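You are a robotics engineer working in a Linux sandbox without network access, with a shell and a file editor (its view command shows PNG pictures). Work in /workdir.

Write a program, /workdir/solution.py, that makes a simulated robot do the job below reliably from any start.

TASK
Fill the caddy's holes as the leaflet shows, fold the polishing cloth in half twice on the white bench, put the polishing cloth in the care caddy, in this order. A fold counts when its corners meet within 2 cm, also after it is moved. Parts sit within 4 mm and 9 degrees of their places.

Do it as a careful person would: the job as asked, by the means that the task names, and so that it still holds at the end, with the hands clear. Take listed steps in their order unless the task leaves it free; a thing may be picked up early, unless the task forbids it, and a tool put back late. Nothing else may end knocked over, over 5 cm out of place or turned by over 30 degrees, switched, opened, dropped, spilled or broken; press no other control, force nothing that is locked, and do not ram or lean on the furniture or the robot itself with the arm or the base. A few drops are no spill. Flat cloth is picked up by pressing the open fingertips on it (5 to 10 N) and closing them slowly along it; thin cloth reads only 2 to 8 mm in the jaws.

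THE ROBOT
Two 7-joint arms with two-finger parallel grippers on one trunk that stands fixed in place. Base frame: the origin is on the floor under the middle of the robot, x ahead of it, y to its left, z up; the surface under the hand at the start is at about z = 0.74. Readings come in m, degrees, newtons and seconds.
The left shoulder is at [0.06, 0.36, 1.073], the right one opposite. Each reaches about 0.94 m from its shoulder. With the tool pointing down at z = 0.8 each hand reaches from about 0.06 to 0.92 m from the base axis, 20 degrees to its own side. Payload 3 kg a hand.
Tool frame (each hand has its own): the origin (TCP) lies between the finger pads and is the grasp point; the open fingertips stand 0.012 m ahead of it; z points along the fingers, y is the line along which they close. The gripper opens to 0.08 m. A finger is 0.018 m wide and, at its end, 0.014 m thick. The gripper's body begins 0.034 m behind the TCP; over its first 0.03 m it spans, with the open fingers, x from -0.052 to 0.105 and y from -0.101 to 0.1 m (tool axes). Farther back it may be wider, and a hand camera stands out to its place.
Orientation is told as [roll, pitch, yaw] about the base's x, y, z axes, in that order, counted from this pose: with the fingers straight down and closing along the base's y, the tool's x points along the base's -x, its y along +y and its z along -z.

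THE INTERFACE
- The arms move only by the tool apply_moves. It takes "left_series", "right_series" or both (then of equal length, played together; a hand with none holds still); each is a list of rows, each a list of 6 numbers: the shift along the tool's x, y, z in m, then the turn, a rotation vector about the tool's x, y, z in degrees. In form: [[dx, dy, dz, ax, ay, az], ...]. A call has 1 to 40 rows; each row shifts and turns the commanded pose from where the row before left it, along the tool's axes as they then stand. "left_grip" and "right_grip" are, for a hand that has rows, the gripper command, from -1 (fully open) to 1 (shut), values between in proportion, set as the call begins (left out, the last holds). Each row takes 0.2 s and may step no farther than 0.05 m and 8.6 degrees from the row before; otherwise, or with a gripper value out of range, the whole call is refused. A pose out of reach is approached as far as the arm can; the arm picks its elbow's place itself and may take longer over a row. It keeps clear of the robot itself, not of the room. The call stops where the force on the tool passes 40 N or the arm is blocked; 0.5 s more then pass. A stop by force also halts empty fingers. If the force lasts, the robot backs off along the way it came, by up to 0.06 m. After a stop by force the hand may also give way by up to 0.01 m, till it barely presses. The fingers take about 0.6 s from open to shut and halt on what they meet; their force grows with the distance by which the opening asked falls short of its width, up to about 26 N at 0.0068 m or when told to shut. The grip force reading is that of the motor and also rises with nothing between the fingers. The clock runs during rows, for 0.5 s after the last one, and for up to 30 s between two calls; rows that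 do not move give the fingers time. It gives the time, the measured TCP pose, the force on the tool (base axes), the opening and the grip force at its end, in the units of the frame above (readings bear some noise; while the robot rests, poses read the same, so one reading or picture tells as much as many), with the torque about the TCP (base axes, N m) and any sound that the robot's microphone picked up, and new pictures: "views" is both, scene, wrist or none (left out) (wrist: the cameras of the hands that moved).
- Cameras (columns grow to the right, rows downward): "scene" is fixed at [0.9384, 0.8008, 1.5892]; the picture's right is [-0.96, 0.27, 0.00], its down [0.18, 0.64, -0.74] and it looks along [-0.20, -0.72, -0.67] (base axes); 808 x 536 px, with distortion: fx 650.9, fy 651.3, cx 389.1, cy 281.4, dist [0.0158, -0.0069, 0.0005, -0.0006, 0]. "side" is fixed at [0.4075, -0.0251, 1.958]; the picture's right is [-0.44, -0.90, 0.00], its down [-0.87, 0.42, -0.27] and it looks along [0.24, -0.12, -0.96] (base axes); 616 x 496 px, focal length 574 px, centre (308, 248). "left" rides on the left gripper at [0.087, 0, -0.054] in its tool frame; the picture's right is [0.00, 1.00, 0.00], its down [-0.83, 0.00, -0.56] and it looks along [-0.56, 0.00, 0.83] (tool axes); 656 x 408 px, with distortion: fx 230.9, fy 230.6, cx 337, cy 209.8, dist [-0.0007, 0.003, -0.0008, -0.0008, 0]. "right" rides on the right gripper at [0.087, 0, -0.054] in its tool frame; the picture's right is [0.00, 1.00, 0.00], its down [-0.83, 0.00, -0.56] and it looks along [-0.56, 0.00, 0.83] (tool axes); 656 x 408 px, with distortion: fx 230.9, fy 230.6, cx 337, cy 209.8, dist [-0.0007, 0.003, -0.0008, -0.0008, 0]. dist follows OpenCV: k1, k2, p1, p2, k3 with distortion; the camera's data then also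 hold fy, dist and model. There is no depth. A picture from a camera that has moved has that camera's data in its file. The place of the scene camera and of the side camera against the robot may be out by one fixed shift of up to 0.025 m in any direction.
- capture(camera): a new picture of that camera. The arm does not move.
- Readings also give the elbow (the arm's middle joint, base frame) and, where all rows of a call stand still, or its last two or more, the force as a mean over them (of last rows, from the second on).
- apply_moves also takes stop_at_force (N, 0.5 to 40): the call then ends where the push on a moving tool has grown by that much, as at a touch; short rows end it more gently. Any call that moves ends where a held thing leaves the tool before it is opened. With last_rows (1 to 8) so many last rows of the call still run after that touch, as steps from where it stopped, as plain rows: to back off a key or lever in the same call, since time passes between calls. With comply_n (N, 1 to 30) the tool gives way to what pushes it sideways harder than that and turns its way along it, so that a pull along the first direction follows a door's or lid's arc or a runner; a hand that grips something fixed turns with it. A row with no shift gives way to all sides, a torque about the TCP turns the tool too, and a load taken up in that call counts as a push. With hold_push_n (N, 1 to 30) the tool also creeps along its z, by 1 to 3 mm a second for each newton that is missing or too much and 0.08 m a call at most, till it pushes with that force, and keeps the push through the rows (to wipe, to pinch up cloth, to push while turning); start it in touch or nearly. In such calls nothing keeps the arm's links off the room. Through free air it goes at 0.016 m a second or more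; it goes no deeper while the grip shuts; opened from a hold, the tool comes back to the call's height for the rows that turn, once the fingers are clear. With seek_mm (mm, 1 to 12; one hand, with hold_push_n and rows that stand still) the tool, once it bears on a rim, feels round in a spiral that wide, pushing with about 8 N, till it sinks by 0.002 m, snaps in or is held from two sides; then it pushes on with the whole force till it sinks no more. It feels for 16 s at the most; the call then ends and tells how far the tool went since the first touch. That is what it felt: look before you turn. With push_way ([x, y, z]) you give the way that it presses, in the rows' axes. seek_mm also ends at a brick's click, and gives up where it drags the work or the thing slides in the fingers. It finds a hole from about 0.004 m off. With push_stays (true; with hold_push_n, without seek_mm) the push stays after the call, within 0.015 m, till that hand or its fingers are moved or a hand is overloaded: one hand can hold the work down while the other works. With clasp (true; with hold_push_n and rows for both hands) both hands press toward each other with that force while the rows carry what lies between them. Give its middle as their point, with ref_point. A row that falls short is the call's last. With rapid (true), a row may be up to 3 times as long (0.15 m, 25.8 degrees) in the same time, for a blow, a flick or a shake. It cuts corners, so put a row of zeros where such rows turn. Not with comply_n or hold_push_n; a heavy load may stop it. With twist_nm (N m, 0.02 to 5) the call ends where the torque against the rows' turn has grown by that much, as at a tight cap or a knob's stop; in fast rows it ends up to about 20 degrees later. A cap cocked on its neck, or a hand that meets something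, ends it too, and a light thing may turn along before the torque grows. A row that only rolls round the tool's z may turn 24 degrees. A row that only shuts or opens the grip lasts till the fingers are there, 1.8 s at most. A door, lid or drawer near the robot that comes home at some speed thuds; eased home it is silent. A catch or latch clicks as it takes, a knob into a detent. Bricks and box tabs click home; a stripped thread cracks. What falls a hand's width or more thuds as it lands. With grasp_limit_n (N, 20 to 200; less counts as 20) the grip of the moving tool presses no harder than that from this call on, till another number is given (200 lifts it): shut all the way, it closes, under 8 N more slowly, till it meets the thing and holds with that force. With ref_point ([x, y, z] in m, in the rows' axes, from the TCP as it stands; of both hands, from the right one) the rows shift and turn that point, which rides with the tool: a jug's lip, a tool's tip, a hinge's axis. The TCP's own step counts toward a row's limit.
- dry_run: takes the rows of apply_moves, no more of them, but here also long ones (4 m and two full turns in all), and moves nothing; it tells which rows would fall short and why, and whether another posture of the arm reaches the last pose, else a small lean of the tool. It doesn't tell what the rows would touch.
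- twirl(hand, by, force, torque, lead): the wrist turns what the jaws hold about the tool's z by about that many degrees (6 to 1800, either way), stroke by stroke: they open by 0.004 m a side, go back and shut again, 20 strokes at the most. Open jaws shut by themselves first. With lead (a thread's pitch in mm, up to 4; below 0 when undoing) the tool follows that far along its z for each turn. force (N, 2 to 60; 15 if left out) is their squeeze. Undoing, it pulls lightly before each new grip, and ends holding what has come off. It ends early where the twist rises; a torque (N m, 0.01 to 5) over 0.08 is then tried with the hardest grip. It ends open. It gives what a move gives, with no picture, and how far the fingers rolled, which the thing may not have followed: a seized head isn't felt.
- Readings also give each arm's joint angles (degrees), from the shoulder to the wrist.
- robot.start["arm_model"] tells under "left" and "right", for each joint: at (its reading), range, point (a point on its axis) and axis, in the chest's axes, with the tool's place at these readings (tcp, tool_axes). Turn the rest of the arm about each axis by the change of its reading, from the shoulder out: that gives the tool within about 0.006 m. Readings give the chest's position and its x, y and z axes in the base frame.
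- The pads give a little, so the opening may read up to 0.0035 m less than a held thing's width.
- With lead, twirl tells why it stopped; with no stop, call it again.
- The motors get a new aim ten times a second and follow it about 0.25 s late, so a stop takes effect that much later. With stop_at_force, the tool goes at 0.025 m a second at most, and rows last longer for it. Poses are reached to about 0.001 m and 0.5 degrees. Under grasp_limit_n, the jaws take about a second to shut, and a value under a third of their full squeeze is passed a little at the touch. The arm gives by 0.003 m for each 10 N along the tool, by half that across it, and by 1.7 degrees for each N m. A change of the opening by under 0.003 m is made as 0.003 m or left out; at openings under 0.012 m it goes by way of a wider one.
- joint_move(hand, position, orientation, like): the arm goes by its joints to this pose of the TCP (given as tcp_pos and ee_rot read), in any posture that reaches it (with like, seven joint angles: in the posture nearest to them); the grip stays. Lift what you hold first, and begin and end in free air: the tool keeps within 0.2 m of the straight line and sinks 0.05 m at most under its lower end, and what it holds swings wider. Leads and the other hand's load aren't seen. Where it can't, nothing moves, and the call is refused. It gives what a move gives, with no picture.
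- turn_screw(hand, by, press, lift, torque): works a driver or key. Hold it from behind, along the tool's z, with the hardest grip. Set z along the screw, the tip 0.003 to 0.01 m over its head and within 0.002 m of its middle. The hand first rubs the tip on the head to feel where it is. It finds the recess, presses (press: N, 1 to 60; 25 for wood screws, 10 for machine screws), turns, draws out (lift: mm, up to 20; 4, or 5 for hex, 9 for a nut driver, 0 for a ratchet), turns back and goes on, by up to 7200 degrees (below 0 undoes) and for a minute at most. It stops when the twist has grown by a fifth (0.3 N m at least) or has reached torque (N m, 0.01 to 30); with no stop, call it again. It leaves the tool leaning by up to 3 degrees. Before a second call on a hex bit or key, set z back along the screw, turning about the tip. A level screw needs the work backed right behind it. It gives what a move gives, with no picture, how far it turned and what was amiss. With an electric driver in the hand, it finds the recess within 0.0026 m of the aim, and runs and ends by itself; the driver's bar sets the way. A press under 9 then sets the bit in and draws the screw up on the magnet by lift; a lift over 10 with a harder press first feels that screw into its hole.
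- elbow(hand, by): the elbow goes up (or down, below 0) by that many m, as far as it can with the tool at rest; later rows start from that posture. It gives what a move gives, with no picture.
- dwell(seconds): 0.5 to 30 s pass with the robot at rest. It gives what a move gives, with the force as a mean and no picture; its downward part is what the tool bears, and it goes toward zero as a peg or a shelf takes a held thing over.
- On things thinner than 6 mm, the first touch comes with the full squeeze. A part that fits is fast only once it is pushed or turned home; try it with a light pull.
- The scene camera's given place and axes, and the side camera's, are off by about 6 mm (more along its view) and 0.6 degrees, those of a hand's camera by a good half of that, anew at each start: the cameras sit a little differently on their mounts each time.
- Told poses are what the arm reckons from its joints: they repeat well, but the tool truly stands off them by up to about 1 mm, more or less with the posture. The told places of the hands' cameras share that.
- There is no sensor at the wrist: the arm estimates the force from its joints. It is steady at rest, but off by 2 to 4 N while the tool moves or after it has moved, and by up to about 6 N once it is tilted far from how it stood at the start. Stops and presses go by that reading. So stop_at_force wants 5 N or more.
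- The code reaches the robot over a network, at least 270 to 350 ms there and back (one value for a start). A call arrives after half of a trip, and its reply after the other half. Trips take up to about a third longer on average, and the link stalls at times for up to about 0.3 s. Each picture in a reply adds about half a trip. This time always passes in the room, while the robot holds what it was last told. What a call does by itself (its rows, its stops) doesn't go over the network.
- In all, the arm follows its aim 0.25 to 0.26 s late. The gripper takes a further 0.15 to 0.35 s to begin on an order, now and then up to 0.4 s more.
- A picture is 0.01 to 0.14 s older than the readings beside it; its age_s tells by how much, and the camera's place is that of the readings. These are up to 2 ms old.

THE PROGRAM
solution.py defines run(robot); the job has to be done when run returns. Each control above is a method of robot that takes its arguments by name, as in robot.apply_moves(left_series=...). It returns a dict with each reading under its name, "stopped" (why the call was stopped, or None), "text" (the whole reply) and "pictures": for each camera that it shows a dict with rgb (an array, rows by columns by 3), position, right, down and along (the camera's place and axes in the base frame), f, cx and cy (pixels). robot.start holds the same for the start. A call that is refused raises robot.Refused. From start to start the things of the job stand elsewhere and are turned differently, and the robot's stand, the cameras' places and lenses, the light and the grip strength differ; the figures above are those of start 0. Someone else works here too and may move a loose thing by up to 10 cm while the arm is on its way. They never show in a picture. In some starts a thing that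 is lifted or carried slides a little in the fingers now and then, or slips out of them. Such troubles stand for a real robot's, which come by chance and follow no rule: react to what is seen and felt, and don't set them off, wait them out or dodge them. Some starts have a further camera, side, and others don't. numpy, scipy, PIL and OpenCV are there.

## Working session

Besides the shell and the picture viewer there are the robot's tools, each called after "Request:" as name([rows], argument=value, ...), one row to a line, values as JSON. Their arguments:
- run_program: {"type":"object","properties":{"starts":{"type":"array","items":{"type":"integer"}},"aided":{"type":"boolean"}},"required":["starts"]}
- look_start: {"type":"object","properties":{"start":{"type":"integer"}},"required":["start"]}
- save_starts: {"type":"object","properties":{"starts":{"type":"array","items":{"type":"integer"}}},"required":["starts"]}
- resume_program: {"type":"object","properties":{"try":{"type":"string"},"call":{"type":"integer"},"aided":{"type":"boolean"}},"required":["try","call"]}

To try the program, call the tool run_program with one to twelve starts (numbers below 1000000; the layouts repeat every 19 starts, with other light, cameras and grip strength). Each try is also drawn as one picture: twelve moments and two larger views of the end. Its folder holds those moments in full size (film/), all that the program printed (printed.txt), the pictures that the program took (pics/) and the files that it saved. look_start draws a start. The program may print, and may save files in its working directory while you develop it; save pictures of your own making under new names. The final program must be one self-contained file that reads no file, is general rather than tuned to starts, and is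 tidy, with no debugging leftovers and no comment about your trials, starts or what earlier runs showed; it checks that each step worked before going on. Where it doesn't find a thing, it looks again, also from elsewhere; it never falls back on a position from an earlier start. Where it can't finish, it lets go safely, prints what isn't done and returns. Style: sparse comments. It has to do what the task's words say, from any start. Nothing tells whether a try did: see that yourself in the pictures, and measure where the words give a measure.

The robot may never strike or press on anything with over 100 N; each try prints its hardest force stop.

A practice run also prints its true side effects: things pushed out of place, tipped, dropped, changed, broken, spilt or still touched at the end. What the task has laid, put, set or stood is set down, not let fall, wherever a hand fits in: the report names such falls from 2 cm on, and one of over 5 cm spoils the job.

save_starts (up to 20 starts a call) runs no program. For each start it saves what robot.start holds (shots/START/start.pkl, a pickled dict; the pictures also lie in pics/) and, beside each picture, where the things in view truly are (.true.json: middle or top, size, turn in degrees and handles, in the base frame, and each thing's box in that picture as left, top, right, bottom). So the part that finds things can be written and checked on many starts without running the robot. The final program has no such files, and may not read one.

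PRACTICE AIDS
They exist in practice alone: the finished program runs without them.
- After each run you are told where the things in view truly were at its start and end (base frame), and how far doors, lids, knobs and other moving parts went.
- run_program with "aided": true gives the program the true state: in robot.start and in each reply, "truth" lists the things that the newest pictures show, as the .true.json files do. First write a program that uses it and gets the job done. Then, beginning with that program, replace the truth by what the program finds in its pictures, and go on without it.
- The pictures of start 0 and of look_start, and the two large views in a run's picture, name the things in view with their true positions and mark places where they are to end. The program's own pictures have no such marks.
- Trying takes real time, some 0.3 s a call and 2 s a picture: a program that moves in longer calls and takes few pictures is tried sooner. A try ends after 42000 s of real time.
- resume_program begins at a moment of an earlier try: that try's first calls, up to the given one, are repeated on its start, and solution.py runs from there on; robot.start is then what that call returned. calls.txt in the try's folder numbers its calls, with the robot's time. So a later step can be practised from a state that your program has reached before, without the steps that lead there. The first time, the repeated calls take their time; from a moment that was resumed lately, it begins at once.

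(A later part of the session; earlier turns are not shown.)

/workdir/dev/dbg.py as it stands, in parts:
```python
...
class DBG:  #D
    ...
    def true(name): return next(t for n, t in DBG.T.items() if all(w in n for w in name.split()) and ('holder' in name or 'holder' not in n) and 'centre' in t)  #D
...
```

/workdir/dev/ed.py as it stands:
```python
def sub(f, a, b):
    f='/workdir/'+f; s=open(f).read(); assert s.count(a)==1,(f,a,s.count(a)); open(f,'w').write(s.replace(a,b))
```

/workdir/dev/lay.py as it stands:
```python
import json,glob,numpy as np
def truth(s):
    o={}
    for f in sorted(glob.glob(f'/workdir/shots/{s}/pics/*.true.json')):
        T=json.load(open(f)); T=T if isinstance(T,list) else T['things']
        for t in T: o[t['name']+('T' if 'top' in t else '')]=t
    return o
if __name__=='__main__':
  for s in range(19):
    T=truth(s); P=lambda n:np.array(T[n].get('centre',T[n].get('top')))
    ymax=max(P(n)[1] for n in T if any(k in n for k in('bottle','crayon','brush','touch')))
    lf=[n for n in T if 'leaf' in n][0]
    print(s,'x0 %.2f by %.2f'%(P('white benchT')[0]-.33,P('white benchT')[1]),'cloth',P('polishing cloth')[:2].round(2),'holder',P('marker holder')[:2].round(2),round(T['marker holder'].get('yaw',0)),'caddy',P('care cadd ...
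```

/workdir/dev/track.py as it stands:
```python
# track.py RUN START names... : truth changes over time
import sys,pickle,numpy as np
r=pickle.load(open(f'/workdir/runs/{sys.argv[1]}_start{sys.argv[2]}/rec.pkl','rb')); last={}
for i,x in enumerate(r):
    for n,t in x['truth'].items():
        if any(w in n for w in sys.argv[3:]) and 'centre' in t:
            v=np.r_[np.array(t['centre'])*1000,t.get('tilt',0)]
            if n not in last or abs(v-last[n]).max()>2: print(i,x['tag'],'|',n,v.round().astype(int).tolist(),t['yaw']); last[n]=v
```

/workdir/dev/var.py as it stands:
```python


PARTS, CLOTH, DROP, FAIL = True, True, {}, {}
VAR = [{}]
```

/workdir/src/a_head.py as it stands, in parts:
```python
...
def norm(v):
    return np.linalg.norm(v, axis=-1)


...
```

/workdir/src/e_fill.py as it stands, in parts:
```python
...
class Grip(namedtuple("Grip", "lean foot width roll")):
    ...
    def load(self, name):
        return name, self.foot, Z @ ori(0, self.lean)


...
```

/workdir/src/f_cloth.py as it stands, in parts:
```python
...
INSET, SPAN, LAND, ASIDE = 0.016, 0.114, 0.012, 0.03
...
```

View /workdir/v/a1.png

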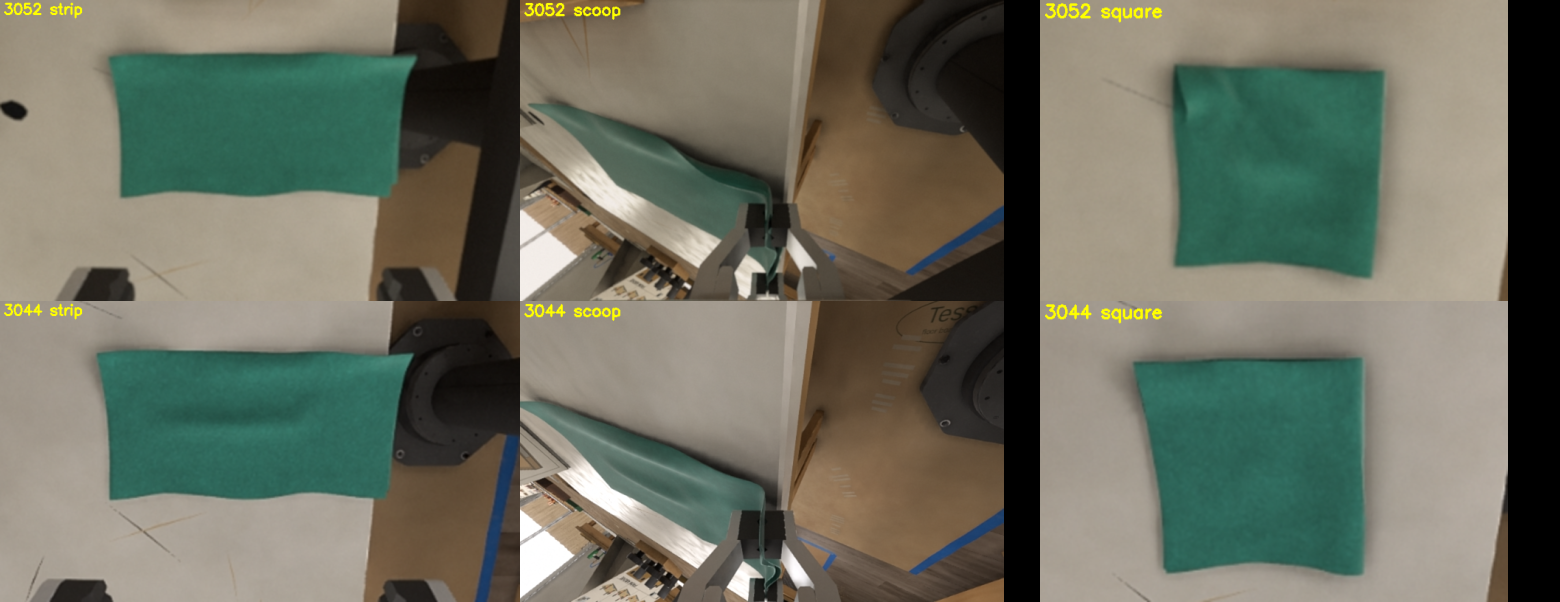

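```bash
cd /workdir; cat > dev/land.py <<'E'
import sys,glob,re,pickle,numpy as np
S,E,N=[],[],[]
def loc(T):
    C=np.array(T['own_corners']); d=C.mean(0)-T['centre']; a=np.pi/4-np.arctan2(d[1],d[0]); R=np.array([[np.cos(a),-np.sin(a),0],[np.sin(a),np.cos(a),0],[0,0,1]]); return (C-C[3])@R.T*1000
D=lambda C:np.linalg.norm(C[...,None,:,:]-C[...,:,None,:],axis=-1).max((-1,-2))
for run in sys.argv[1:]:
  for d in sorted(glob.glob(f'/workdir/runs/{run}_start*')):
    r=pickle.load(open(d+'/rec.pkl','rb')); g=lambda t:[x['truth'].get('polishing cloth') for x in r if x['tag']==t]
    if not g('square') or not g('end') or not g('end')[-1]: continue
    s,e=loc(g('square')[0]),loc(g('end')[-1])
    if D(e)>27 or D(s)>25: continue
    S.append(s);E.append(e);N.append(d.split('/')[-1])
S,E=np.array(S),np.array(E); np.set_printoptions(precision=1,suppress=True,linewidth=200); print(len(S))
for n,A in(('square',S),('end',E),('change',E-S)): print(n,'mean',A.mean(0)[:3,:2].round(1).tolist(),'sd',A.std(0)[:3,:2].round(1).tolist())
for dy in (-2,0,1.5,3,5):
    print('dy',dy,*['| dx %d: sq %.1f/%.0f end %.1f/%.0f n>16 %d'%(dx,D(a).mean(),D(a).max(),D(b).mean(),D(b).max(),(np.maximum(D(a),D(b))>16).sum()) for dx in(-4,-2,0,2) for sh in [np.array([[0,0,0],[dx,dy,0],[dx,dy,0],[0,0,0]])] for a,b in [(S+sh,E+sh)]])
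for i in np.argsort(-D(E))[:8]: print(N[i],S[i,:3,:2].round().astype(int).tolist(),E[i,:3,:2].round().astype(int).tolist(),D(S[i]).round(),D(E[i]).round())
E
python dev/land.py 031 032 035 037
```

```text
32
square mean [[5.6, 11.0], [5.9, 6.8], [2.5, 1.9]] sd [[2.7, 2.8], [4.3, 4.0], [5.0, 4.4]]
end mean [[6.3, 9.5], [8.2, 2.6], [2.7, 0.5]] sd [[3.2, 2.5], [3.2, 4.1], [4.1, 3.5]]
change mean [[0.7, -1.6], [2.3, -4.1], [0.2, -1.4]] sd [[2.9, 2.4], [3.7, 2.6], [3.5, 2.5]]
dy -2 | dx -4: sq 14.5/22 end 14.6/25 n>16 10 | dx -2: sq 14.0/21 end 13.9/25 n>16 8 | dx 0: sq 13.8/20 end 13.5/25 n>16 9 | dx 2: sq 13.8/20 end 13.8/24 n>16 9
dy 0 | dx -4: sq 13.8/20 end 13.5/24 n>16 7 | dx -2: sq 13.5/19 end 13.0/23 n>16 8 | dx 0: sq 13.5/18 end 13.0/23 n>16 8 | dx 2: sq 13.8/20 end 13.4/22 n>16 8
dy 1.5 | dx -4: sq 13.6/20 end 13.2/22 n>16 8 | dx -2: sq 13.5/19 end 12.8/22 n>16 7 | dx 0: sq 13.6/20 end 12.9/21 n>16 8 | dx 2: sq 14.0/21 end 13.5/21 n>16 9
dy 3 | dx -4: sq 13.7/21 end 13.0/21 n>16 9 | dx -2: sq 13.7/21 end 12.8/20 n>16 9 | dx 0: sq 13.8/21 end 13.0/20 n>16 10 | dx 2: sq 14.3/21 end 13.7/20 n>16 11
dy 5 | dx -4: sq 14.1/23 end 13.1/22 n>16 9 | dx -2: sq 14.2/23 end 13.0/22 n>16 10 | dx 0: sq 14.5/23 end 13.4/22 n>16 11 | dx 2: sq 15.2/23 end 14.1/22 n>16 12
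037_start3052 [[10, 8], [9, 3], [5, -10]] [[9, 12], [10, 1], [5, -10]] 18.0 23.0
032_start1901 [[3, 15], [6, 11], [1, 5]] [[8, 8], [7, 11], [1, 8]] 15.0 17.0
035_start2012 [[3, 15], [2, 18], [1, 9]] [[2, 16], [3, 17], [0, 7]] 18.0 17.0
031_start1527 [[9, 8], [7, 1], [4, -2]] [[15, 9], [14, 2], [7, 0]] 12.0 17.0
037_start3040 [[4, 14], [4, 9], [1, 5]] [[3, 15], [4, 7], [-2, 6]] 15.0 16.0
037_start3056 [[6, 9], [4, 2], [1, -1]] [[4, 10], [3, 0], [-4, -2]] 11.0 15.0
031_start1535 [[3, 15], [2, 10], [-3, 5]] [[4, 14], [7, 4], [1, 3]] 15.0 15.0
037_start3077 [[6, 11], [15, 10], [11, 4]] [[2, 10], [14, 3], [9, -1]] 18.0 15.0
```

```bash
cd /workdir; PYTHONPATH=dev python -c "
from ed import sub
sub('src/f_cloth.py','- Y * (INSET + 0.001) + Z * LAND','- Y * INSET + Z * LAND')"; python dev/resume.py 037 3051 brush search; dev/build.sh; grep " 16[3-7]\.[0-9] s" runs/037_start3051/calls.txt
```

```text
1616 solution.py
54 163.1 s apply_moves
55 165.0 s apply_moves
56 166.5 s apply_moves
57 167.7 s apply_moves
```

Request:
resume_program(try="037_start3051", call=55, aided=true)

```text
start 3051: the program ran to its end; ended at 817 s after 174 calls; force stops 0; side effects: none; picture: runs/038_start3051/film.png
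truly, at the start (base frame, m): care caddy middle [0.601, -0.304, 0.758], turned 61.0 degrees; polish bottle middle [0.65, -0.037, 0.798], turned 97.0 degrees; oil bottle middle [0.759, -0.04, 0.791], turned 121.0 degrees; yellow wax crayon middle [0.749, 0.025, 0.776], turned -169.0 degrees; touch-up marker middle [0.447, -0.072, 0.794], turned -91.0 degrees; red wax crayon middle [0.592, -0.094, 0.776], turned -167.0 degrees; stencil brush middle [0.531, -0.073, 0.797], turned -91.0 degrees; polishing cloth middle [0.576, 0.149, 0.74], its own corners [[0.41, 0.296, 0.741], [0.429, -0.006, 0.741], [0.732, 0.007, 0.741], [0.714, 0.309, 0.741]], 100% lying open; white bench top [0.71, -0.015, 0.74], turned -90.0 degrees; care caddy top [0.627, -0.318, 0.746], turned 61.0 degrees; marker holder middle [0.468, -0.072, 0.75], turned -91.0 degrees
truly, at the end (base frame, m): care caddy middle [0.601, -0.304, 0.758], turned 61.0 degrees; polish bottle middle [0.463, -0.341, 0.806], turned 71.0 degrees; oil bottle middle [0.489, -0.291, 0.799], turned 68.0 degrees; yellow wax crayon middle [0.562, -0.159, 0.784], turned 114.0 degrees; touch-up marker middle [0.509, -0.255, 0.796], turned -65.0 degrees; red wax crayon middle [0.544, -0.192, 0.784], turned -144.0 degrees; stencil brush middle [0.528, -0.225, 0.799], turned 47.0 degrees; polishing cloth middle [0.576, 0.149, 0.74], its own corners [[0.41, 0.296, 0.741], [0.429, -0.006, 0.741], [0.732, 0.007, 0.741], [0.714, 0.309, 0.741]], 100% lying open; white bench top [0.71, -0.015, 0.74], turned -90.0 degrees; care caddy top [0.626, -0.318, 0.746], turned 61.0 degrees; leg foot middle [0.75, 0.62, 0.773], turned -90.0 degrees; leg foot middle [0.75, 0.71, 0.773], turned -90.0 degrees
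```

```bash
cd /workdir; python dev/rec.py 038 | cut -c1-500; grep "^# \(nudge\|plan\|seated\)\|nudge brush r" runs/038_start3051/log.txt | cut -c1-200; python dev/track.py 038 3051 brush caddy | head -30
```

```text
== 3051
   brush PRESS short PRESS PRESS PRESS short PRESS short PRESS PRESS PRESS PUSH br-78/0/77>H
# seated 200 polish bottle ([-1.6, 1.0, 0.5], 0) 1.0 0
# seated 200 oil bottle ([0.2, -1.0, 0.0], 0) 1.0 0
# seated 200 marker ([-0.3, -0.4, 0.0], 0) 1.0 0
# plan brush right -78 roll 0 61.9 0.023 0.024 [ 0.5273 -0.2239  0.748 ]
# nudge brush right [-35.1, 19.2, 0.0] [-12.1, 6.6, 0.0] True [ 0.62 -0.34 -0.71]
  nudge brush r [0.711, -0.3299, 0.8589] [-0.2, 45.0, 151.1] F [2.8, -0.6, 1.4] w 0.0 208.1 J [28, 34, -29, 113, -96, 10, -50]  
  nudge brush r [0.7116, -0.3304, 0.7796] [-0.2, 45.0, 151.1] F [-1.4, -1.8, 1.1] w 0.0 212.2 J [25, 44, -25, 106, -110, 11, -33]  
  nudge brush r [0.7147, -0.3317, 0.7756] [-0.2, 45.0, 151.1] F [0.6, -1.2, 1.4] w 0.0 214.0 J [24, 45, -24, 105, -110, 11, -32]  
  nudge brush r [0.7066, -0.3274, 0.771] [-0.2, 45.0, 151.1] F [-1.9, -0.9, 1.0] w 0.0 215.6 J [25, 45, -24, 106, -112, 12, -30]  
  nudge brush r [0.7058, -0.3273, 0.85] [-0.2, 44.9, 151.2] F [1.4, -0.5, 0.8] w 0.0 217.3 J [27, 34, -28, 113, -99, 10, -47]  
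  nudge brush r [0.7061, -0.3273, 0.8503] [0.1, 44.8, 151.4] F [1.2, -0.9, 1.7] w 0.08 218.9 J [27, 34, -28, 113, -98, 11, -48]  
# plan brush right -70 roll 0 77.5 0.018 0.042 [ 0.5262 -0.2234  0.748 ]
# nudge brush right [-35.0, 19.3, 0.0] [-12.1, 6.7, 0.0] True [ 0.62 -0.34 -0.71]
  nudge brush r [0.7114, -0.3301, 0.8589] [0.4, 44.9, 151.4] F [-0.2, -2.1, 1.8] w 0.0 261.9 J [54, 49, -58, 119, -56, -9, -74]  
  nudge brush r [0.715, -0.33, 0.7888] [-0.6, 45.7, 150.6] F [-0.2, 0.3, 0.3] w 0.0 266.2 J [55, 66, -60, 115, -48, -18, -68] !! stopped in row 9 (right hand): the arm was blocked (forearm on somethin
  nudge brush r [0.7145, -0.3299, 0.8676] [-0.5, 45.6, 150.8] F [0.9, 0.7, 2.6] w 0.0 267.8 J [54, 49, -59, 119, -56, -10, -73]  
  nudge brush r [0.7147, -0.33, 0.868] [-0.6, 45.6, 150.6] F [0.8, 0.6, 2.2] w 0.08 269.5 J [54, 49, -59, 119, -56, -10, -73]  
# plan brush right -70 roll 0 77.5 0.021 0.042 [ 0.526  -0.2234  0.748 ]
# nudge brush right [-35.0, 19.3, 0.0] [-12.1, 6.7, 0.0] True [ 0.62 -0.34 -0.71]
  nudge brush r [0.7105, -0.3296, 0.8603] [0.0, 44.7, 151.2] F [3.0, -1.2, -1.1] w 0.0 312.3 J [55, 48, -54, 125, -16, -11, -111]  
  nudge brush r [0.713, -0.3299, 0.829] [-0.8, 45.2, 150.6] F [1.4, -2.4, 1.9] w 0.0 314.8 J [54, 54, -52, 123, -14, -14, -109] !! stopped in row 5 (right hand): the arm was blocked (forearm on someth
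  nudge brush r [0.7118, -0.33, 0.909] [-1.0, 45.4, 150.5] F [0.3, 0.3, -0.5] w 0.0 316.4 J [58, 42, -57, 127, -19, -8, -112]  
  nudge brush r [0.7119, -0.33, 0.909] [-1.0, 45.4, 150.4] F [0.2, 0.1, -0.3] w 0.0796 318.1 J [58, 42, -57, 127, -19, -8, -112]  
# plan brush right -70 roll 0 77.5 0.018 0.042 [ 0.5264 -0.2231  0.748 ]
# nudge brush right [-34.9, 19.5, 0.0] [-12.1, 6.7, 0.0] True [ 0.62 -0.34 -0.71]
  nudge brush r [0.7105, -0.3293, 0.8592] [0.3, 45.0, 151.2] F [2.9, 1.5, 0.9] w 0.0 373.2 J [10, 30, -8, 114, -100, 19, -53]  
  nudge brush r [0.7111, -0.3298, 0.78] [-0.3, 45.3, 150.7] F [1.4, -1.1, 1.4] w 0.0 377.2 J [8, 41, -5, 108, -112, 22, -40]  
  nudge brush r [0.7161, -0.3322, 0.7738] [-0.3, 45.2, 150.7] F [1.4, 1.1, 0.7] w 0.0 379.1 J [7, 42, -5, 107, -112, 21, -40]  
  nudge brush r [0.7087, -0.3285, 0.7698] [-0.2, 45.3, 150.8] F [1.6, 1.0, 0.6] w 0.0 380.8 J [8, 42, -5, 108, -113, 22, -38]  
  nudge brush r [0.7078, -0.3287, 0.8496] [-0.3, 45.2, 150.8] F [1.6, -0.5, 1.3] w 0.0 382.4 J [8, 31, -6, 114, -103, 20, -50]  
  nudge brush r [0.708, -0.3288, 0.8495] [-0.3, 45.2, 150.7] F [1.5, -0.4, 1.2] w 0.08 384.1 J [8, 31, -6, 114, -103, 20, -50]  
# plan brush right -78 roll 0 61.9 0.021 0.023 [ 0.5269 -0.2236  0.748 ]
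# nudge brush right [-35.1, 19.2, 0.0] [-12.1, 6.6, 0.0] True [ 0.62 -0.34 -0.71]
  nudge brush r [0.7107, -0.3295, 0.8589] [-0.4, 44.9, 150.7] F [1.6, 0.0, 1.7] w 0.0 427.3 J [25, 33, -25, 113, -97, 12, -50]  
  nudge brush r [0.711, -0.3294, 0.7786] [-0.4, 44.9, 151.2] F [0.9, 0.4, 1.1] w 0.0 431.4 J [22, 44, -22, 106, -111, 12, -33]  
  nudge brush r [0.716, -0.3322, 0.7733] [0.0, 45.3, 151.5] F [1.5, 0.1, 3.8] w 0.0 433.2 J [22, 45, -22, 105, -111, 13, -33]  
  nudge brush r [0.7078, -0.3273, 0.7693] [0.0, 45.3, 151.5] F [1.4, -0.1, 3.4] w 0.0 434.9 J [22, 44, -21, 106, -112, 14, -31]  
  nudge brush r [0.7075, -0.3278, 0.8487] [0.1, 45.2, 151.6] F [0.8, -0.8, 2.0] w 0.0 436.5 J [24, 34, -24, 113, -100, 12, -47]  
  nudge brush r [0.7076, -0.3277, 0.8486] [0.1, 45.2, 151.5] F [0.8, -1.0, 2.3] w 0.08 438.4 J [24, 34, -24, 113, -100, 12, -47]  
# plan brush right -78 roll 0 77.4 0.039 0.022 [ 0.526  -0.2231  0.748 ]
# nudge brush right [-35.2, 19.0, 0.0] [-12.1, 6.6, 0.0] True [ 0.  0. -1.]
  nudge brush r [0.711, -0.3298, 0.8558] [0.0, -0.4, 151.7] F [2.2, 2.7, 2.5] w 0.0 480.7 J [-2, 34, 5, 104, -4, 43, -147]  
  nudge brush r [0.7114, -0.3301, 0.7755] [0.0, 0.2, 151.7] F [2.0, 2.4, 0.9] w 0.0 484.8 J [-1, 43, 3, 102, -4, 35, -146]  
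  nudge brush r [0.7127, -0.3305, 0.7729] [-0.1, 0.4, 151.7] F [-0.3, 0.5, 4.3] w 0.0 486.6 J [-1, 43, 3, 102, -4, 35, -146]  
  nudge brush r [0.7007, -0.3235, 0.7719] [-0.1, 0.4, 151.7] F [0.8, 1.5, 4.6] w 0.0 488.3 J [0, 42, 4, 105, -4, 33, -146]  
  nudge brush r [0.7002, -0.3238, 0.8502] [0.0, 0.3, 151.7] F [-1.0, 0.9, 1.9] w 0.0 490.0 J [-1, 33, 5, 107, -4, 40, -146]  
  nudge brush r [0.7003, -0.3239, 0.8502] [0.0, 0.2, 151.7] F [-1.2, 1.1, 1.8] w 0.0796 491.8 J [-1, 33, 5, 107, -4, 40, -146]  
# plan brush right -78 roll 0 77.4 0.04 0.023 [ 0.5261 -0.2231  0.748 ]
# nudge brush right [-35.3, 18.8, 0.0] [-12.2, 6.5, 0.0] True [ 0.23 -0.12 -0.97]
  nudge brush r [0.704, -0.3241, 0.8578] [-0.3, 14.7, 151.9] F [2.3, 0.4, 2.1] w 0.0 533.7 J [10, 30, -6, 116, -12, 23, -137]  
  nudge brush r [0.7043, -0.3259, 0.7776] [0.1, 15.0, 152.0] F [0.0, 1.6, 0.6] w 0.0 537.8 J [10, 40, -7, 113, -14, 15, -134]  
  nudge brush r [0.7068, -0.3269, 0.7722] [-0.1, 15.2, 151.9] F [-2.0, 0.6, 6.6] w 0.0 539.7 J [10, 41, -7, 112, -14, 15, -134]  
  nudge brush r [0.6941, -0.3203, 0.7705] [0.0, 15.1, 152.0] F [-1.2, 1.2, 4.6] w 0.0 541.4 J [11, 40, -8, 115, -15, 14, -132]  
  nudge brush r [0.6937, -0.3202, 0.8486] [0.1, 15.0, 152.0] F [1.7, 0.6, -0.1] w 0.0 543.0 J [10, 29, -6, 118, -15, 21, -134]  
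  nudge brush r [0.6941, -0.3205, 0.849] [0.1, 15.0, 152.0] F [1.3, 0.9, 0.4] w 0.08 544.7 J [10, 29, -6, 117, -15, 21, -134]  
# plan brush right -78 roll 0 61.9 0.027 0.023 [ 0.5269 -0.2237  0.748 ]
# nudge brush right [-17.8, 9.2, 0.0] [-12.2, 6.4, 0.0] True [ 0.23 -0.12 -0.97]
  nudge brush r [0.6972, -0.3212, 0.8573] [-0.1, 15.0, 152.6] F [0.0, 0.7, 1.9] w 0.0 587.3 J [17, 29, -13, 117, -5, 22, -142]  
  nudge brush r [0.6967, -0.322, 0.7772] [-0.1, 15.0, 152.6] F [2.4, 0.8, 0.6] w 0.0 591.4 J [15, 40, -11, 115, -6, 14, -140]  
  nudge brush r [0.6979, -0.3231, 0.7717] [-0.2, 15.0, 152.6] F [0.9, 1.3, 4.4] w 0.0 593.3 J [14, 40, -11, 114, -6, 13, -140]  
  nudge brush r [0.6864, -0.3168, 0.77] [-0.3, 15.1, 152.6] F [0.7, -0.5, 5.8] w 0.0 594.9 J [16, 40, -11, 117, -6, 12, -139]  
  nudge brush r [0.6866, -0.3168, 0.8485] [-0.1, 14.9, 152.6] F [4.0, 0.8, 0.5] w 0.0 596.6 J [16, 29, -11, 119, -8, 20, -139]  
  nudge brush r [0.6867, -0.3166, 0.849] [-0.1, 14.9, 152.6] F [3.4, 0.5, 0.7] w 0.08 598.4 J [16, 29, -11, 119, -8, 20, -139]  
# plan brush right -78 roll 0 77.4 0.038 0.023 [ 0.5262 -0.2235  0.748 ]
# nudge brush right [-17.8, 9.1, 0.0] [-24.9, 12.7, 0.0] False [ 0.  0. -1.]
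  nudge brush r [0.7144, -0.3309, 0.8412] [0.2, 0.0, -27.3] F [2.2, 3.1, 2.0] w 0.0 644.4 J [39, 45, -42, 101, 39, 49, 7]  
  nudge brush r [0.7141, -0.3316, 0.7613] [-0.1, -0.2, -26.9] F [1.6, 1.2, 0.2] w 0.0 648.5 J [36, 54, -36, 98, 44, 43, 4]  
  nudge brush r [0.6896, -0.3182, 0.7613] [-0.1, -0.2, -27.0] F [1.6, 4.1, 0.7] w 0.0 651.0 J [38, 51, -36, 104, 45, 40, 4]  
  nudge brush r [0.6898, -0.3182, 0.8411] [-0.1, -0.2, -27.0] F [0.8, 2.0, 1.2] w 0.0 652.6 J [43, 42, -43, 107, 39, 46, 7]  
  nudge brush r [0.6899, -0.3183, 0.841] [-0.1, -0.2, -27.0] F [0.8, 2.2, 1.5] w 0.0798 654.5 J [43, 42, -43, 107, 39, 46, 7]  
# plan brush right -78 roll 0 77.4 0.037 0.023 [ 0.5266 -0.2233  0.748 ]
# seated 726 brush ([-0.5, 1.8, 0.1], 1) 1.0 0
# plan red crayon right -36 roll 0 54.6 0.049 0.044 [ 0.546  -0.1917  0.748 ]
# seated 765 red crayon ([0.1, 0.8, 0.0], 0) 1.0 0
# plan yellow crayon right -24 roll 0 54.0 0.049 0.044 [ 0.5626 -0.1584  0.748 ]
# seated 796 yellow crayon ([0.6, 0.4, 0.0], 0) 1.0 0
0 search brush | care caddy [601, -304, 758, 0] 61.0
0 search brush | stencil brush [726, -329, 753, 90] 152.0
30 search brush | stencil brush [719, -325, 753, 90] 152.0
36 search brush | stencil brush [714, -321, 753, 90] 150.0
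42 search brush | stencil brush [707, -318, 753, 90] -27.0
48 search brush | stencil brush [700, -315, 753, 90] -27.0
54 search brush | stencil brush [678, -303, 753, 90] 153.0
61 carry brush | stencil brush [528, -223, 919, 2] 46.0
62 up brush | stencil brush [529, -225, 799, 1] 47.0
```

```bash
cd /workdir; grep -l "blocked" runs/0{2[4-9],3*}_start*/log.txt | while read f; do grep "blocked" $f | cut -c1-260 | sed "s|^|${f:5:14} |" | head -2; done | cut -c1-280; grep -n "def slab_balls" -A8 src/*.py; grep -n "def part_balls" -A8 src/*.py; grep -h "^# nudge" runs/0{2[4-9],3[0-7]}_start*/log.txt | cut -c1-150; cat dev/mc.py | tail -5
```

```text
038_start3051/   nudge brush r [0.715, -0.33, 0.7888] [-0.6, 45.7, 150.6] F [-0.2, 0.3, 0.3] w 0.0 266.2 J [55, 66, -60, 115, -48, -18, -68] !! stopped in row 9 (right hand): the arm was blocked (forearm on something outside); the commanded pose is now the measured one 
038_start3051/   nudge brush r [0.713, -0.3299, 0.829] [-0.8, 45.2, 150.6] F [1.4, -2.4, 1.9] w 0.0 314.8 J [54, 54, -52, 123, -14, -14, -109] !! stopped in row 5 (right hand): the arm was blocked (forearm on something outside); the commanded pose is now the measured one 
src/b2_parts.py:164:def slab_balls(middle, a, b, r=0.002):
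src/b2_parts.py-165-    u, v = (np.linspace(-1, 1, int(norm(side) / 0.007) + 2) for side in (a, b))
src/b2_parts.py-166-    points = middle + grid(u, v).reshape(-1, 2) @ [a, b]
src/b2_parts.py-167-    return np.c_[points, np.full(len(points), r)]
src/b2_parts.py-168-
src/b2_parts.py-169-
src/b2_parts.py-170-def find_leaflet(views):
src/b2_parts.py-171-    """Balls covering the leaflet's sloping face, from features matched between the views."""
src/b2_parts.py-172-    sift, matcher, marks, points = cv2.SIFT_create(contrastThreshold=0.02), cv2.BFMatcher(), [], []
src/b2_parts.py:159:def part_balls(name, foot, axis):
src/b2_parts.py-160-    return np.array([[*(foot + axis * h / 1000), r / 1000] for lo, hi, r, _ in KINDS[name].bands
src/b2_parts.py-161-                     for h in np.linspace(lo + min(r, 4), hi - 0.6 * r, 1 + int((hi - lo) / 8))])
src/b2_parts.py-162-
src/b2_parts.py-163-
src/b2_parts.py-164-def slab_balls(middle, a, b, r=0.002):
src/b2_parts.py-165-    u, v = (np.linspace(-1, 1, int(norm(side) / 0.007) + 2) for side in (a, b))
src/b2_parts.py-166-    points = middle + grid(u, v).reshape(-1, 2) @ [a, b]
src/b2_parts.py-167-    return np.c_[points, np.full(len(points), r)]
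# nudge yellow crayon right [-37.1, -14.9, 0.0] [-54.8, -22.0, 0.0] False [ 0.5  -0.03 -0.87]
# nudge yellow crayon right [-37.1, -15.1, 0.0] [-54.7, -22.2, 0.0] False [ 0.5  -0.03 -0.87]
# nudge yellow crayon right [-37.1, -15.1, 0.0] [-54.7, -22.2, 0.0] False [ 0.5  -0.03 -0.87]
# nudge yellow crayon right [-37.0, -15.2, 0.0] [-54.6, -22.4, 0.0] False [ 0.5  -0.02 -0.87]
# nudge yellow crayon right [-37.1, -14.8, 0.0] [-54.8, -21.9, 0.0] False [ 0.5  -0.03 -0.87]
# nudge yellow crayon right [-37.2, -14.8, 0.0] [-54.8, -21.9, 0.0] False [ 0.5  -0.03 -0.87]
# nudge yellow crayon right [-37.2, -14.7, 0.0] [-54.9, -21.7, 0.0] False [ 0.5  -0.03 -0.87]
# nudge yellow crayon right [-37.1, -14.9, 0.0] [-54.8, -21.9, 0.0] False [ 0.5  -0.03 -0.87]
# nudge yellow crayon right [-37.1, -14.8, 0.0] [-54.8, -21.9, 0.0] False [ 0.5  -0.03 -0.87]
# nudge yellow crayon right [-37.1, -14.9, 0.0] [-54.8, -21.9, 0.0] False [ 0.5  -0.03 -0.87]
# nudge yellow crayon right [-37.1, -14.9, 0.0] [-54.7, -22.0, 0.0] False [ 0.5  -0.03 -0.87]
# nudge yellow crayon right [-37.1, -14.9, 0.0] [-54.8, -21.9, 0.0] False [ 0.5  -0.03 -0.87]
# nudge yellow crayon right [-37.2, -14.8, 0.0] [-54.8, -21.8, 0.0] False [ 0.5  -0.03 -0.87]
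# nudge red crayon right [-40.0, 0.2, 0.0] [-20.0, 0.1, 0.0] True [ 0.26 -0.   -0.97]
# nudge red crayon right [-40.0, -0.0, 0.0] [-48.0, -0.0, 0.0] False [ 0.26  0.   -0.97]
# nudge brush right [-19.2, -5.4, 0.0] [-26.9, -7.6, 0.0] False [ 0.25  0.07 -0.97]
# nudge brush right [-19.3, -5.4, 0.0] [-27.0, -7.6, 0.0] False [ 0.25  0.07 -0.97]
# nudge brush right [-19.3, -5.4, 0.0] [-27.0, -7.6, 0.0] False [ 0.48  0.14 -0.87]
# nudge brush right [-19.3, -5.4, 0.0] [-27.0, -7.5, 0.0] False [ 0.25  0.07 -0.97]
# nudge brush right [-19.3, -5.4, 0.0] [-27.0, -7.5, 0.0] False [ 0.25  0.07 -0.97]
# nudge brush right [-19.3, -5.4, 0.0] [-27.0, -7.6, 0.0] False [ 0.48  0.14 -0.87]
# nudge brush right [-19.3, -5.4, 0.0] [-27.0, -7.5, 0.0] False [ 0.25  0.07 -0.97]
# nudge brush right [-19.3, -5.2, 0.0] [-27.0, -7.3, 0.0] False [ 0.25  0.07 -0.97]
# nudge brush right [-19.2, -5.4, 0.0] [-26.9, -7.6, 0.0] False [ 0.25  0.07 -0.97]
# nudge brush right [-19.3, -5.4, 0.0] [-27.0, -7.5, 0.0] False [ 0.48  0.13 -0.87]
# nudge brush right [-19.3, -5.4, 0.0] [-27.0, -7.5, 0.0] False [ 0.48  0.13 -0.87]
# nudge brush right [-19.3, -5.4, 0.0] [-27.0, -7.6, 0.0] False [ 0.25  0.07 -0.97]
# nudge brush right [-19.3, -5.4, 0.0] [-27.0, -7.6, 0.0] False [ 0.25  0.07 -0.97]
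# nudge marker right [18.0, 8.7, -0.0] [25.2, 12.2, -0.0] False [-0.23 -0.11 -0.97]
# nudge red crayon right [6.5, 79.7, -0.0] [1.6, 19.9, -0.0] True [ 0.  0. -1.]
# nudge red crayon right [7.9, 79.6, -0.0] [2.0, 19.9, -0.0] True [ 0.  0. -1.]
# nudge red crayon right [-5.6, -59.7, 0.0] [-1.9, -19.9, 0.0] True [ 0.  0. -1.]
# nudge red crayon right [-4.1, -39.8, 0.0] [-2.0, -19.9, 0.0] True [ 0.03  0.26 -0.97]
# nudge red crayon right [-4.1, -39.8, 0.0] [-2.1, -19.9, 0.0] True [ 0.03  0.26 -0.97]
# nudge red crayon right [-4.0, -39.8, 0.0] [-2.0, -19.9, 0.0] True [ 0.03  0.26 -0.97]
# nudge red crayon right [-3.8, -39.8, 0.0] [-1.9, -19.9, 0.0] True [ 0.02  0.26 -0.97]
# nudge red crayon right [-3.9, -39.8, 0.0] [-2.0, -19.9, 0.0] True [ 0.03  0.26 -0.97]
# nudge red crayon right [-3.9, -39.8, 0.0] [-1.9, -19.9, 0.0] True [ 0.03  0.26 -0.97]
# nudge red crayon right [-4.1, -39.8, 0.0] [-2.0, -19.9, 0.0] True [ 0.03  0.26 -0.97]
# nudge red crayon right [-4.1, -39.8, 0.0] [-2.1, -19.9, 0.0] True [ 0.03  0.26 -0.97]
# nudge red crayon right [7.3, 79.7, -0.0] [1.8, 19.9, -0.0] True [ 0.  0. -1.]
# nudge red crayon right [7.9, 79.6, -0.0] [2.0, 19.9, -0.0] True [ 0.  0. -1.]
# nudge marker right [-19.3, -5.3, 0.0] [-27.0, -7.4, 0.0] False [ 0.25  0.07 -0.97]
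# nudge marker right [-68.0, -42.1, 0.0] [-15.3, -9.5, 0.0] True [ 0.43  0.26 -0.87]
# nudge red crayon right [19.9, -2.0, 0.0] [38.8, -3.9, 0.0] False [-0.7   0.07 -0.71]
# nudge red crayon right [19.9, -2.0, 0.0] [38.8, -3.9, 0.0] False [-0.7   0.07 -0.71]
# nudge red crayon right [19.9, -2.0, 0.0] [38.8, -3.9, 0.0] False [-0.47 -0.17 -0.87]
# nudge red crayon right [19.9, -2.0, 0.0] [38.8, -3.9, 0.0] False [-0.7   0.07 -0.71]
# nudge red crayon right [19.9, -2.0, 0.0] [38.8, -3.9, 0.0] False [-0.47 -0.16 -0.87]
# nudge red crayon right [19.9, -2.1, 0.0] [38.8, -4.0, 0.0] False [-0.47 -0.16 -0.87]
# nudge red crayon right [19.9, -2.0, 0.0] [38.8, -4.0, 0.0] False [-0.47 -0.16 -0.87]
# nudge red crayon right [19.9, -2.0, 0.0] [38.8, -4.0, 0.0] False [-0.47 -0.16 -0.87]
# nudge red crayon right [19.9, -2.1, 0.0] [38.8, -4.0, 0.0] False [-0.47 -0.16 -0.87]
# nudge red crayon right [19.9, -2.0, 0.0] [38.8, -3.9, 0.0] False [-0.47 -0.16 -0.87]
# nudge red crayon right [19.9, -2.0, 0.0] [38.8, -3.9, 0.0] False [-0.47 -0.16 -0.87]
# nudge red crayon right [19.9, -2.0, 0.0] [38.8, -3.8, 0.0] False [-0.7   0.07 -0.71]
# nudge red crayon right [19.9, -2.0, 0.0] [38.8, -3.8, 0.0] False [-0.47 -0.17 -0.87]
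# nudge yellow crayon right [1.3, 40.0, 0.0] [1.9, 59.0, 0.0] False [ 0.02  0.5  -0.87]
# nudge yellow crayon right [0.9, 40.0, 0.0] [0.4, 20.0, 0.0] True [ 0.01  0.5  -0.87]
# nudge yellow crayon right [0.8, 20.0, 0.0] [0.8, 20.0, 0.0] True [ 0.02  0.5  -0.87]
            r='dest' if ok(B) else 'narrow' if ok(B,.008) else 'parts' if ok(flat,.008) else 'walls' if ok(B[-1:]) else 'reach'
        C[name,'tray' if tray else 'bench',r]+=1
    D=collections.Counter()
    for k,v in C.items(): D[k[1:]]+=v
    print(sorted(D.items()))
```

```bash
cd /workdir; ls dev; python - <<'E'
import json
for t in json.load(open([f for f in __import__('glob').glob('/workdir/shots/0/pics/*.true.json')][0])):
    if isinstance(t,dict) and 'caddy' in t.get('name',''): print(t)
E
cat dev/mc2.py 2>/dev/null | head -40; sed -n 1,30p dev/rec.py
```

```text
base.py
build.sh
case.py
cl.py
cl2.py
col.py
data.py
dbg.py
dik.py
e10.py
e11.py
e12.py
e13.py
e14.py
e15.py
e16.py
e17.py
e18.py
e2.py
e3.py
e4.py
e5.py
e6.py
e7.py
e8.py
e9.py
ed.py
edge.py
f2.py
fake.py
fake2.py
far.py
far2.py
geo.py
hov.py
j4.py
j4b.py
k1.py
k2.py
k3.py
k4.py
kin.py
land.py
lanes.py
last.py
lay.py
margin.py
mc.py
mc2.py
mont.py
ov.py
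p1.py
p2.py
pin.py
pin2.py
prof.py
rec.py
relocate.py
rep.py
rep.sh
resume.py
sh2.py
show.py
t1.py
tags.py
track.py
v1.py
v10.py
v11.py
v12.py
v13.py
v14.py
v2.py
v3.py
v4.py
v5.py
v6.py
v7.py
v8.py
v9.py
var.py
wave.py
why.py
z_full.py
z_parts.py
# lying parts that have rolled until they meet something
import sys,time; sys.path.insert(0,'/workdir/dev')
from mc import *
rng=np.random.default_rng(int(sys.argv[2])); C=collections.Counter(); logs=[]; m.L=lambda *a:logs.append(a); worst=0
for i in range(int(sys.argv[1])):
    name=list(m.KINDS)[i%6]; n=rng.integers(19); j=job(n,name); p0=j.parts[name][0]; T=truth(n)
    x=j.edge+.35+.185; j.leaflet=m.slab_balls(np.array([x-.085,j.caddy[1]+.25,m.BENCH])+np.array([.635,0,1])*.1325,np.array([.635,0,1])*.1325,m.Y*.23,.004); B=j.balls(name); low=B[B[:,2]<.78]
    def ok(c,ax):
        own=m.part_balls(name,c-ax*m.height(name)/2,ax); return c[0]>j.edge+.02 and (m.norm(own[:,None,:2]-low[:,:2])-own[:,3:]-low[:,3]).min()>0
    while True:
        u=rng.random(); c=p0+(m.at(j.caddy,0)-p0)*u+rng.normal(size=3)*.04; ax=m.heading(rng.uniform(0,360)); tray=abs(((c-m.at(j.caddy,0))@m.about(m.Z,j.caddy[2]))[:2]).max()<.13
        c=m.at(c,(m.TRAY if tray else m.BENCH)+m.radius(name))
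        if ok(c,ax) and c[0]<x-.1: break
    d=np.cross(m.Z,ax)*.002*rng.choice([-1,1])
    for k in range(int(rng.exponential(25))):
        if ok(c+d,ax): c=c+d
        else:
            a2=[a for a in (m.about(m.Z,t)@ax for t in (3,-3)) if ok(c+d*.5,a)]
            if a2: ax=a2[0]; c=c+d*.5
    j.parts[name]=(c-ax*m.height(name)/2,ax); logs.clear(); t=time.time()
    j.follow=j.play=j.search=j.park=lambda *a,**k:True
    if j.plan(name,True): g=logs[-1][-1]; r=('hole' if g[2]==m.SOCKET else 'stand' if g[2]==m.BENCH else 'relay')+('+roll' if logs[-1][5] else '')
    elif j.nudge(name): r='press' if [l for l in logs if l[0]=='# nudge'][0][5] else 'push'
    else:
        r='noroll' if not any(l[0]=='# plan' for l in logs) else 'nohand'
        for o in list(j.parts):
            if o!=name and m.norm((j.parts[o][0]-c)[:2])<.16: del j.parts[o]
        if j.plan(name,True) or j.nudge(name): r='aside'
        else: print(n,name,tray,r,c.round(3),round(m.bearing(ax)),((c-m.at(j.caddy,0))@m.about(m.Z,j.caddy[2]))[:2].round(3),round(m.wrap(m.bearing(ax)-j.caddy[2])))
    worst=max(worst,time.time()-t); C['tray' if tray else 'bench',r]+=1
print(sorted(C.items()),worst)
# rec.py RUN [starts]: story of each part
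import sys,glob,re
for d in [f'/workdir/runs/{sys.argv[1]}_start{s}' for s in sys.argv[2:]] or sorted(glob.glob(f'/workdir/runs/{sys.argv[1]}_start*')):
    L=open(d+'/log.txt').read().split('\n'); print('==',d[-4:]); ev=[]; pend=None
    for i,l in enumerate(L):
        if l.startswith('# plan'):
            w=l.split(); k=w.index('roll'); z=float(l.rstrip(' ]').split()[-1]); pend='%s%s%s/%s/%d>%s'%(w[2][:2],'L' if w[k-2]=='left' else '',w[k-1],w[k+1],float(w[k+2]),'H' if z==.748 else 'S' if z==.74 else 'R')
        elif l.startswith('  hover') and pend: ev.append(pend); pend=None
        elif l.startswith('# hover'):
            q=float(l.split()[-1])
            if q<.3: ev.append('q%.2f'%q)
        elif l.startswith('  down') and '!!' in l: ev.append('stop')
        elif l.startswith('  down') and ' w 0.0 ' in l: ev.append('empty')
        elif l.startswith('# nudge'): ev.append('PRESS' if 'True' in l else 'PUSH'); pend=None
        elif l.startswith('# DROPPED'): ev.append('D')
        elif 'left the tool' in l: ev.append('SLIP')
        elif l.startswith('# no reach'): ev.append('x')
        elif l.startswith('# probe') and ' 0 0 ' not in l: ev.append('p')
        elif l.startswith('!! short'): ev.append('short')
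        elif l.startswith('# seated'):
            if len(ev)>1: print('  ',l.split()[3],' '.join(ev).replace('x x','xx').replace('x x','xx').replace('p p','pp').replace('p p','pp'))
            ev=[]
        elif l.startswith('!! FAILED'): ev.append(l[2:])
```

```bash
cd /workdir; ls; wc -l src/*; cat dev/build.sh; cat dev/var.py | head -c 600
```

```text
__pycache__
dev
pics
runs
shots
solution.py
src
src_028
src_029
src_031
src_035
start0
v
   87 src/a_head.py
  173 src/b1_view.py
  218 src/b2_parts.py
   51 src/b3_cloth.py
  144 src/c_arms.py
  199 src/d_bench.py
  337 src/e_fill.py
  305 src/f_cloth.py
   26 src/z_run.py
 1540 total
#!/bin/bash
# build.sh  -> dev build (dev/var.py sets variants);  build.sh final -> clean program
cd /workdir
if [ "$1" = final ]; then cat src/*.py | grep -v '#D$' > solution.py
else cat src/a_head.py dev/dbg.py $(ls src/*.py | grep -v a_head) dev/var.py > solution.py; fi
python -m py_compile solution.py && wc -l solution.py


PARTS, CLOTH, DROP, FAIL = True, False, {}, {}
VAR = [{}]
_S = pickle.loads(b"\x80\x04\x95\xe0r\x00\x00\x00\x00\x00\x00}\x94(\x8c\x03fix\x94}\x94(\x8c\x04left\x94\x8c\x16numpy._core.multiarray\x94\x8c\x0c_reconstruct\x94\x93\x94\x8c\x05numpy\x94\x8c\x07ndarray\x94\x93\x94K\x00\x85\x94C\x01b\x94\x87\x94R\x94(K\x01K\x06\x85\x94h\x07\x8c\x05dtype\x94\x93\x94\x8c\x02f8\x94\x89\x88\x87\x94R\x94(K\x03\x8c\x01<\x94NNNJ\xff\xff\xff\xffJ\xff\xff\xff\xffK\x00t\x94b\x89C0\x00\x00\x00\x00\x00\x00\x00\x00\x00\x00\x00\x00\x00\x00\x00\x00\x00\x00\x00\x00\x00\x00\x00\x00\x00\x00\x00\x00\x00\x00\x00\x00\x00\
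```

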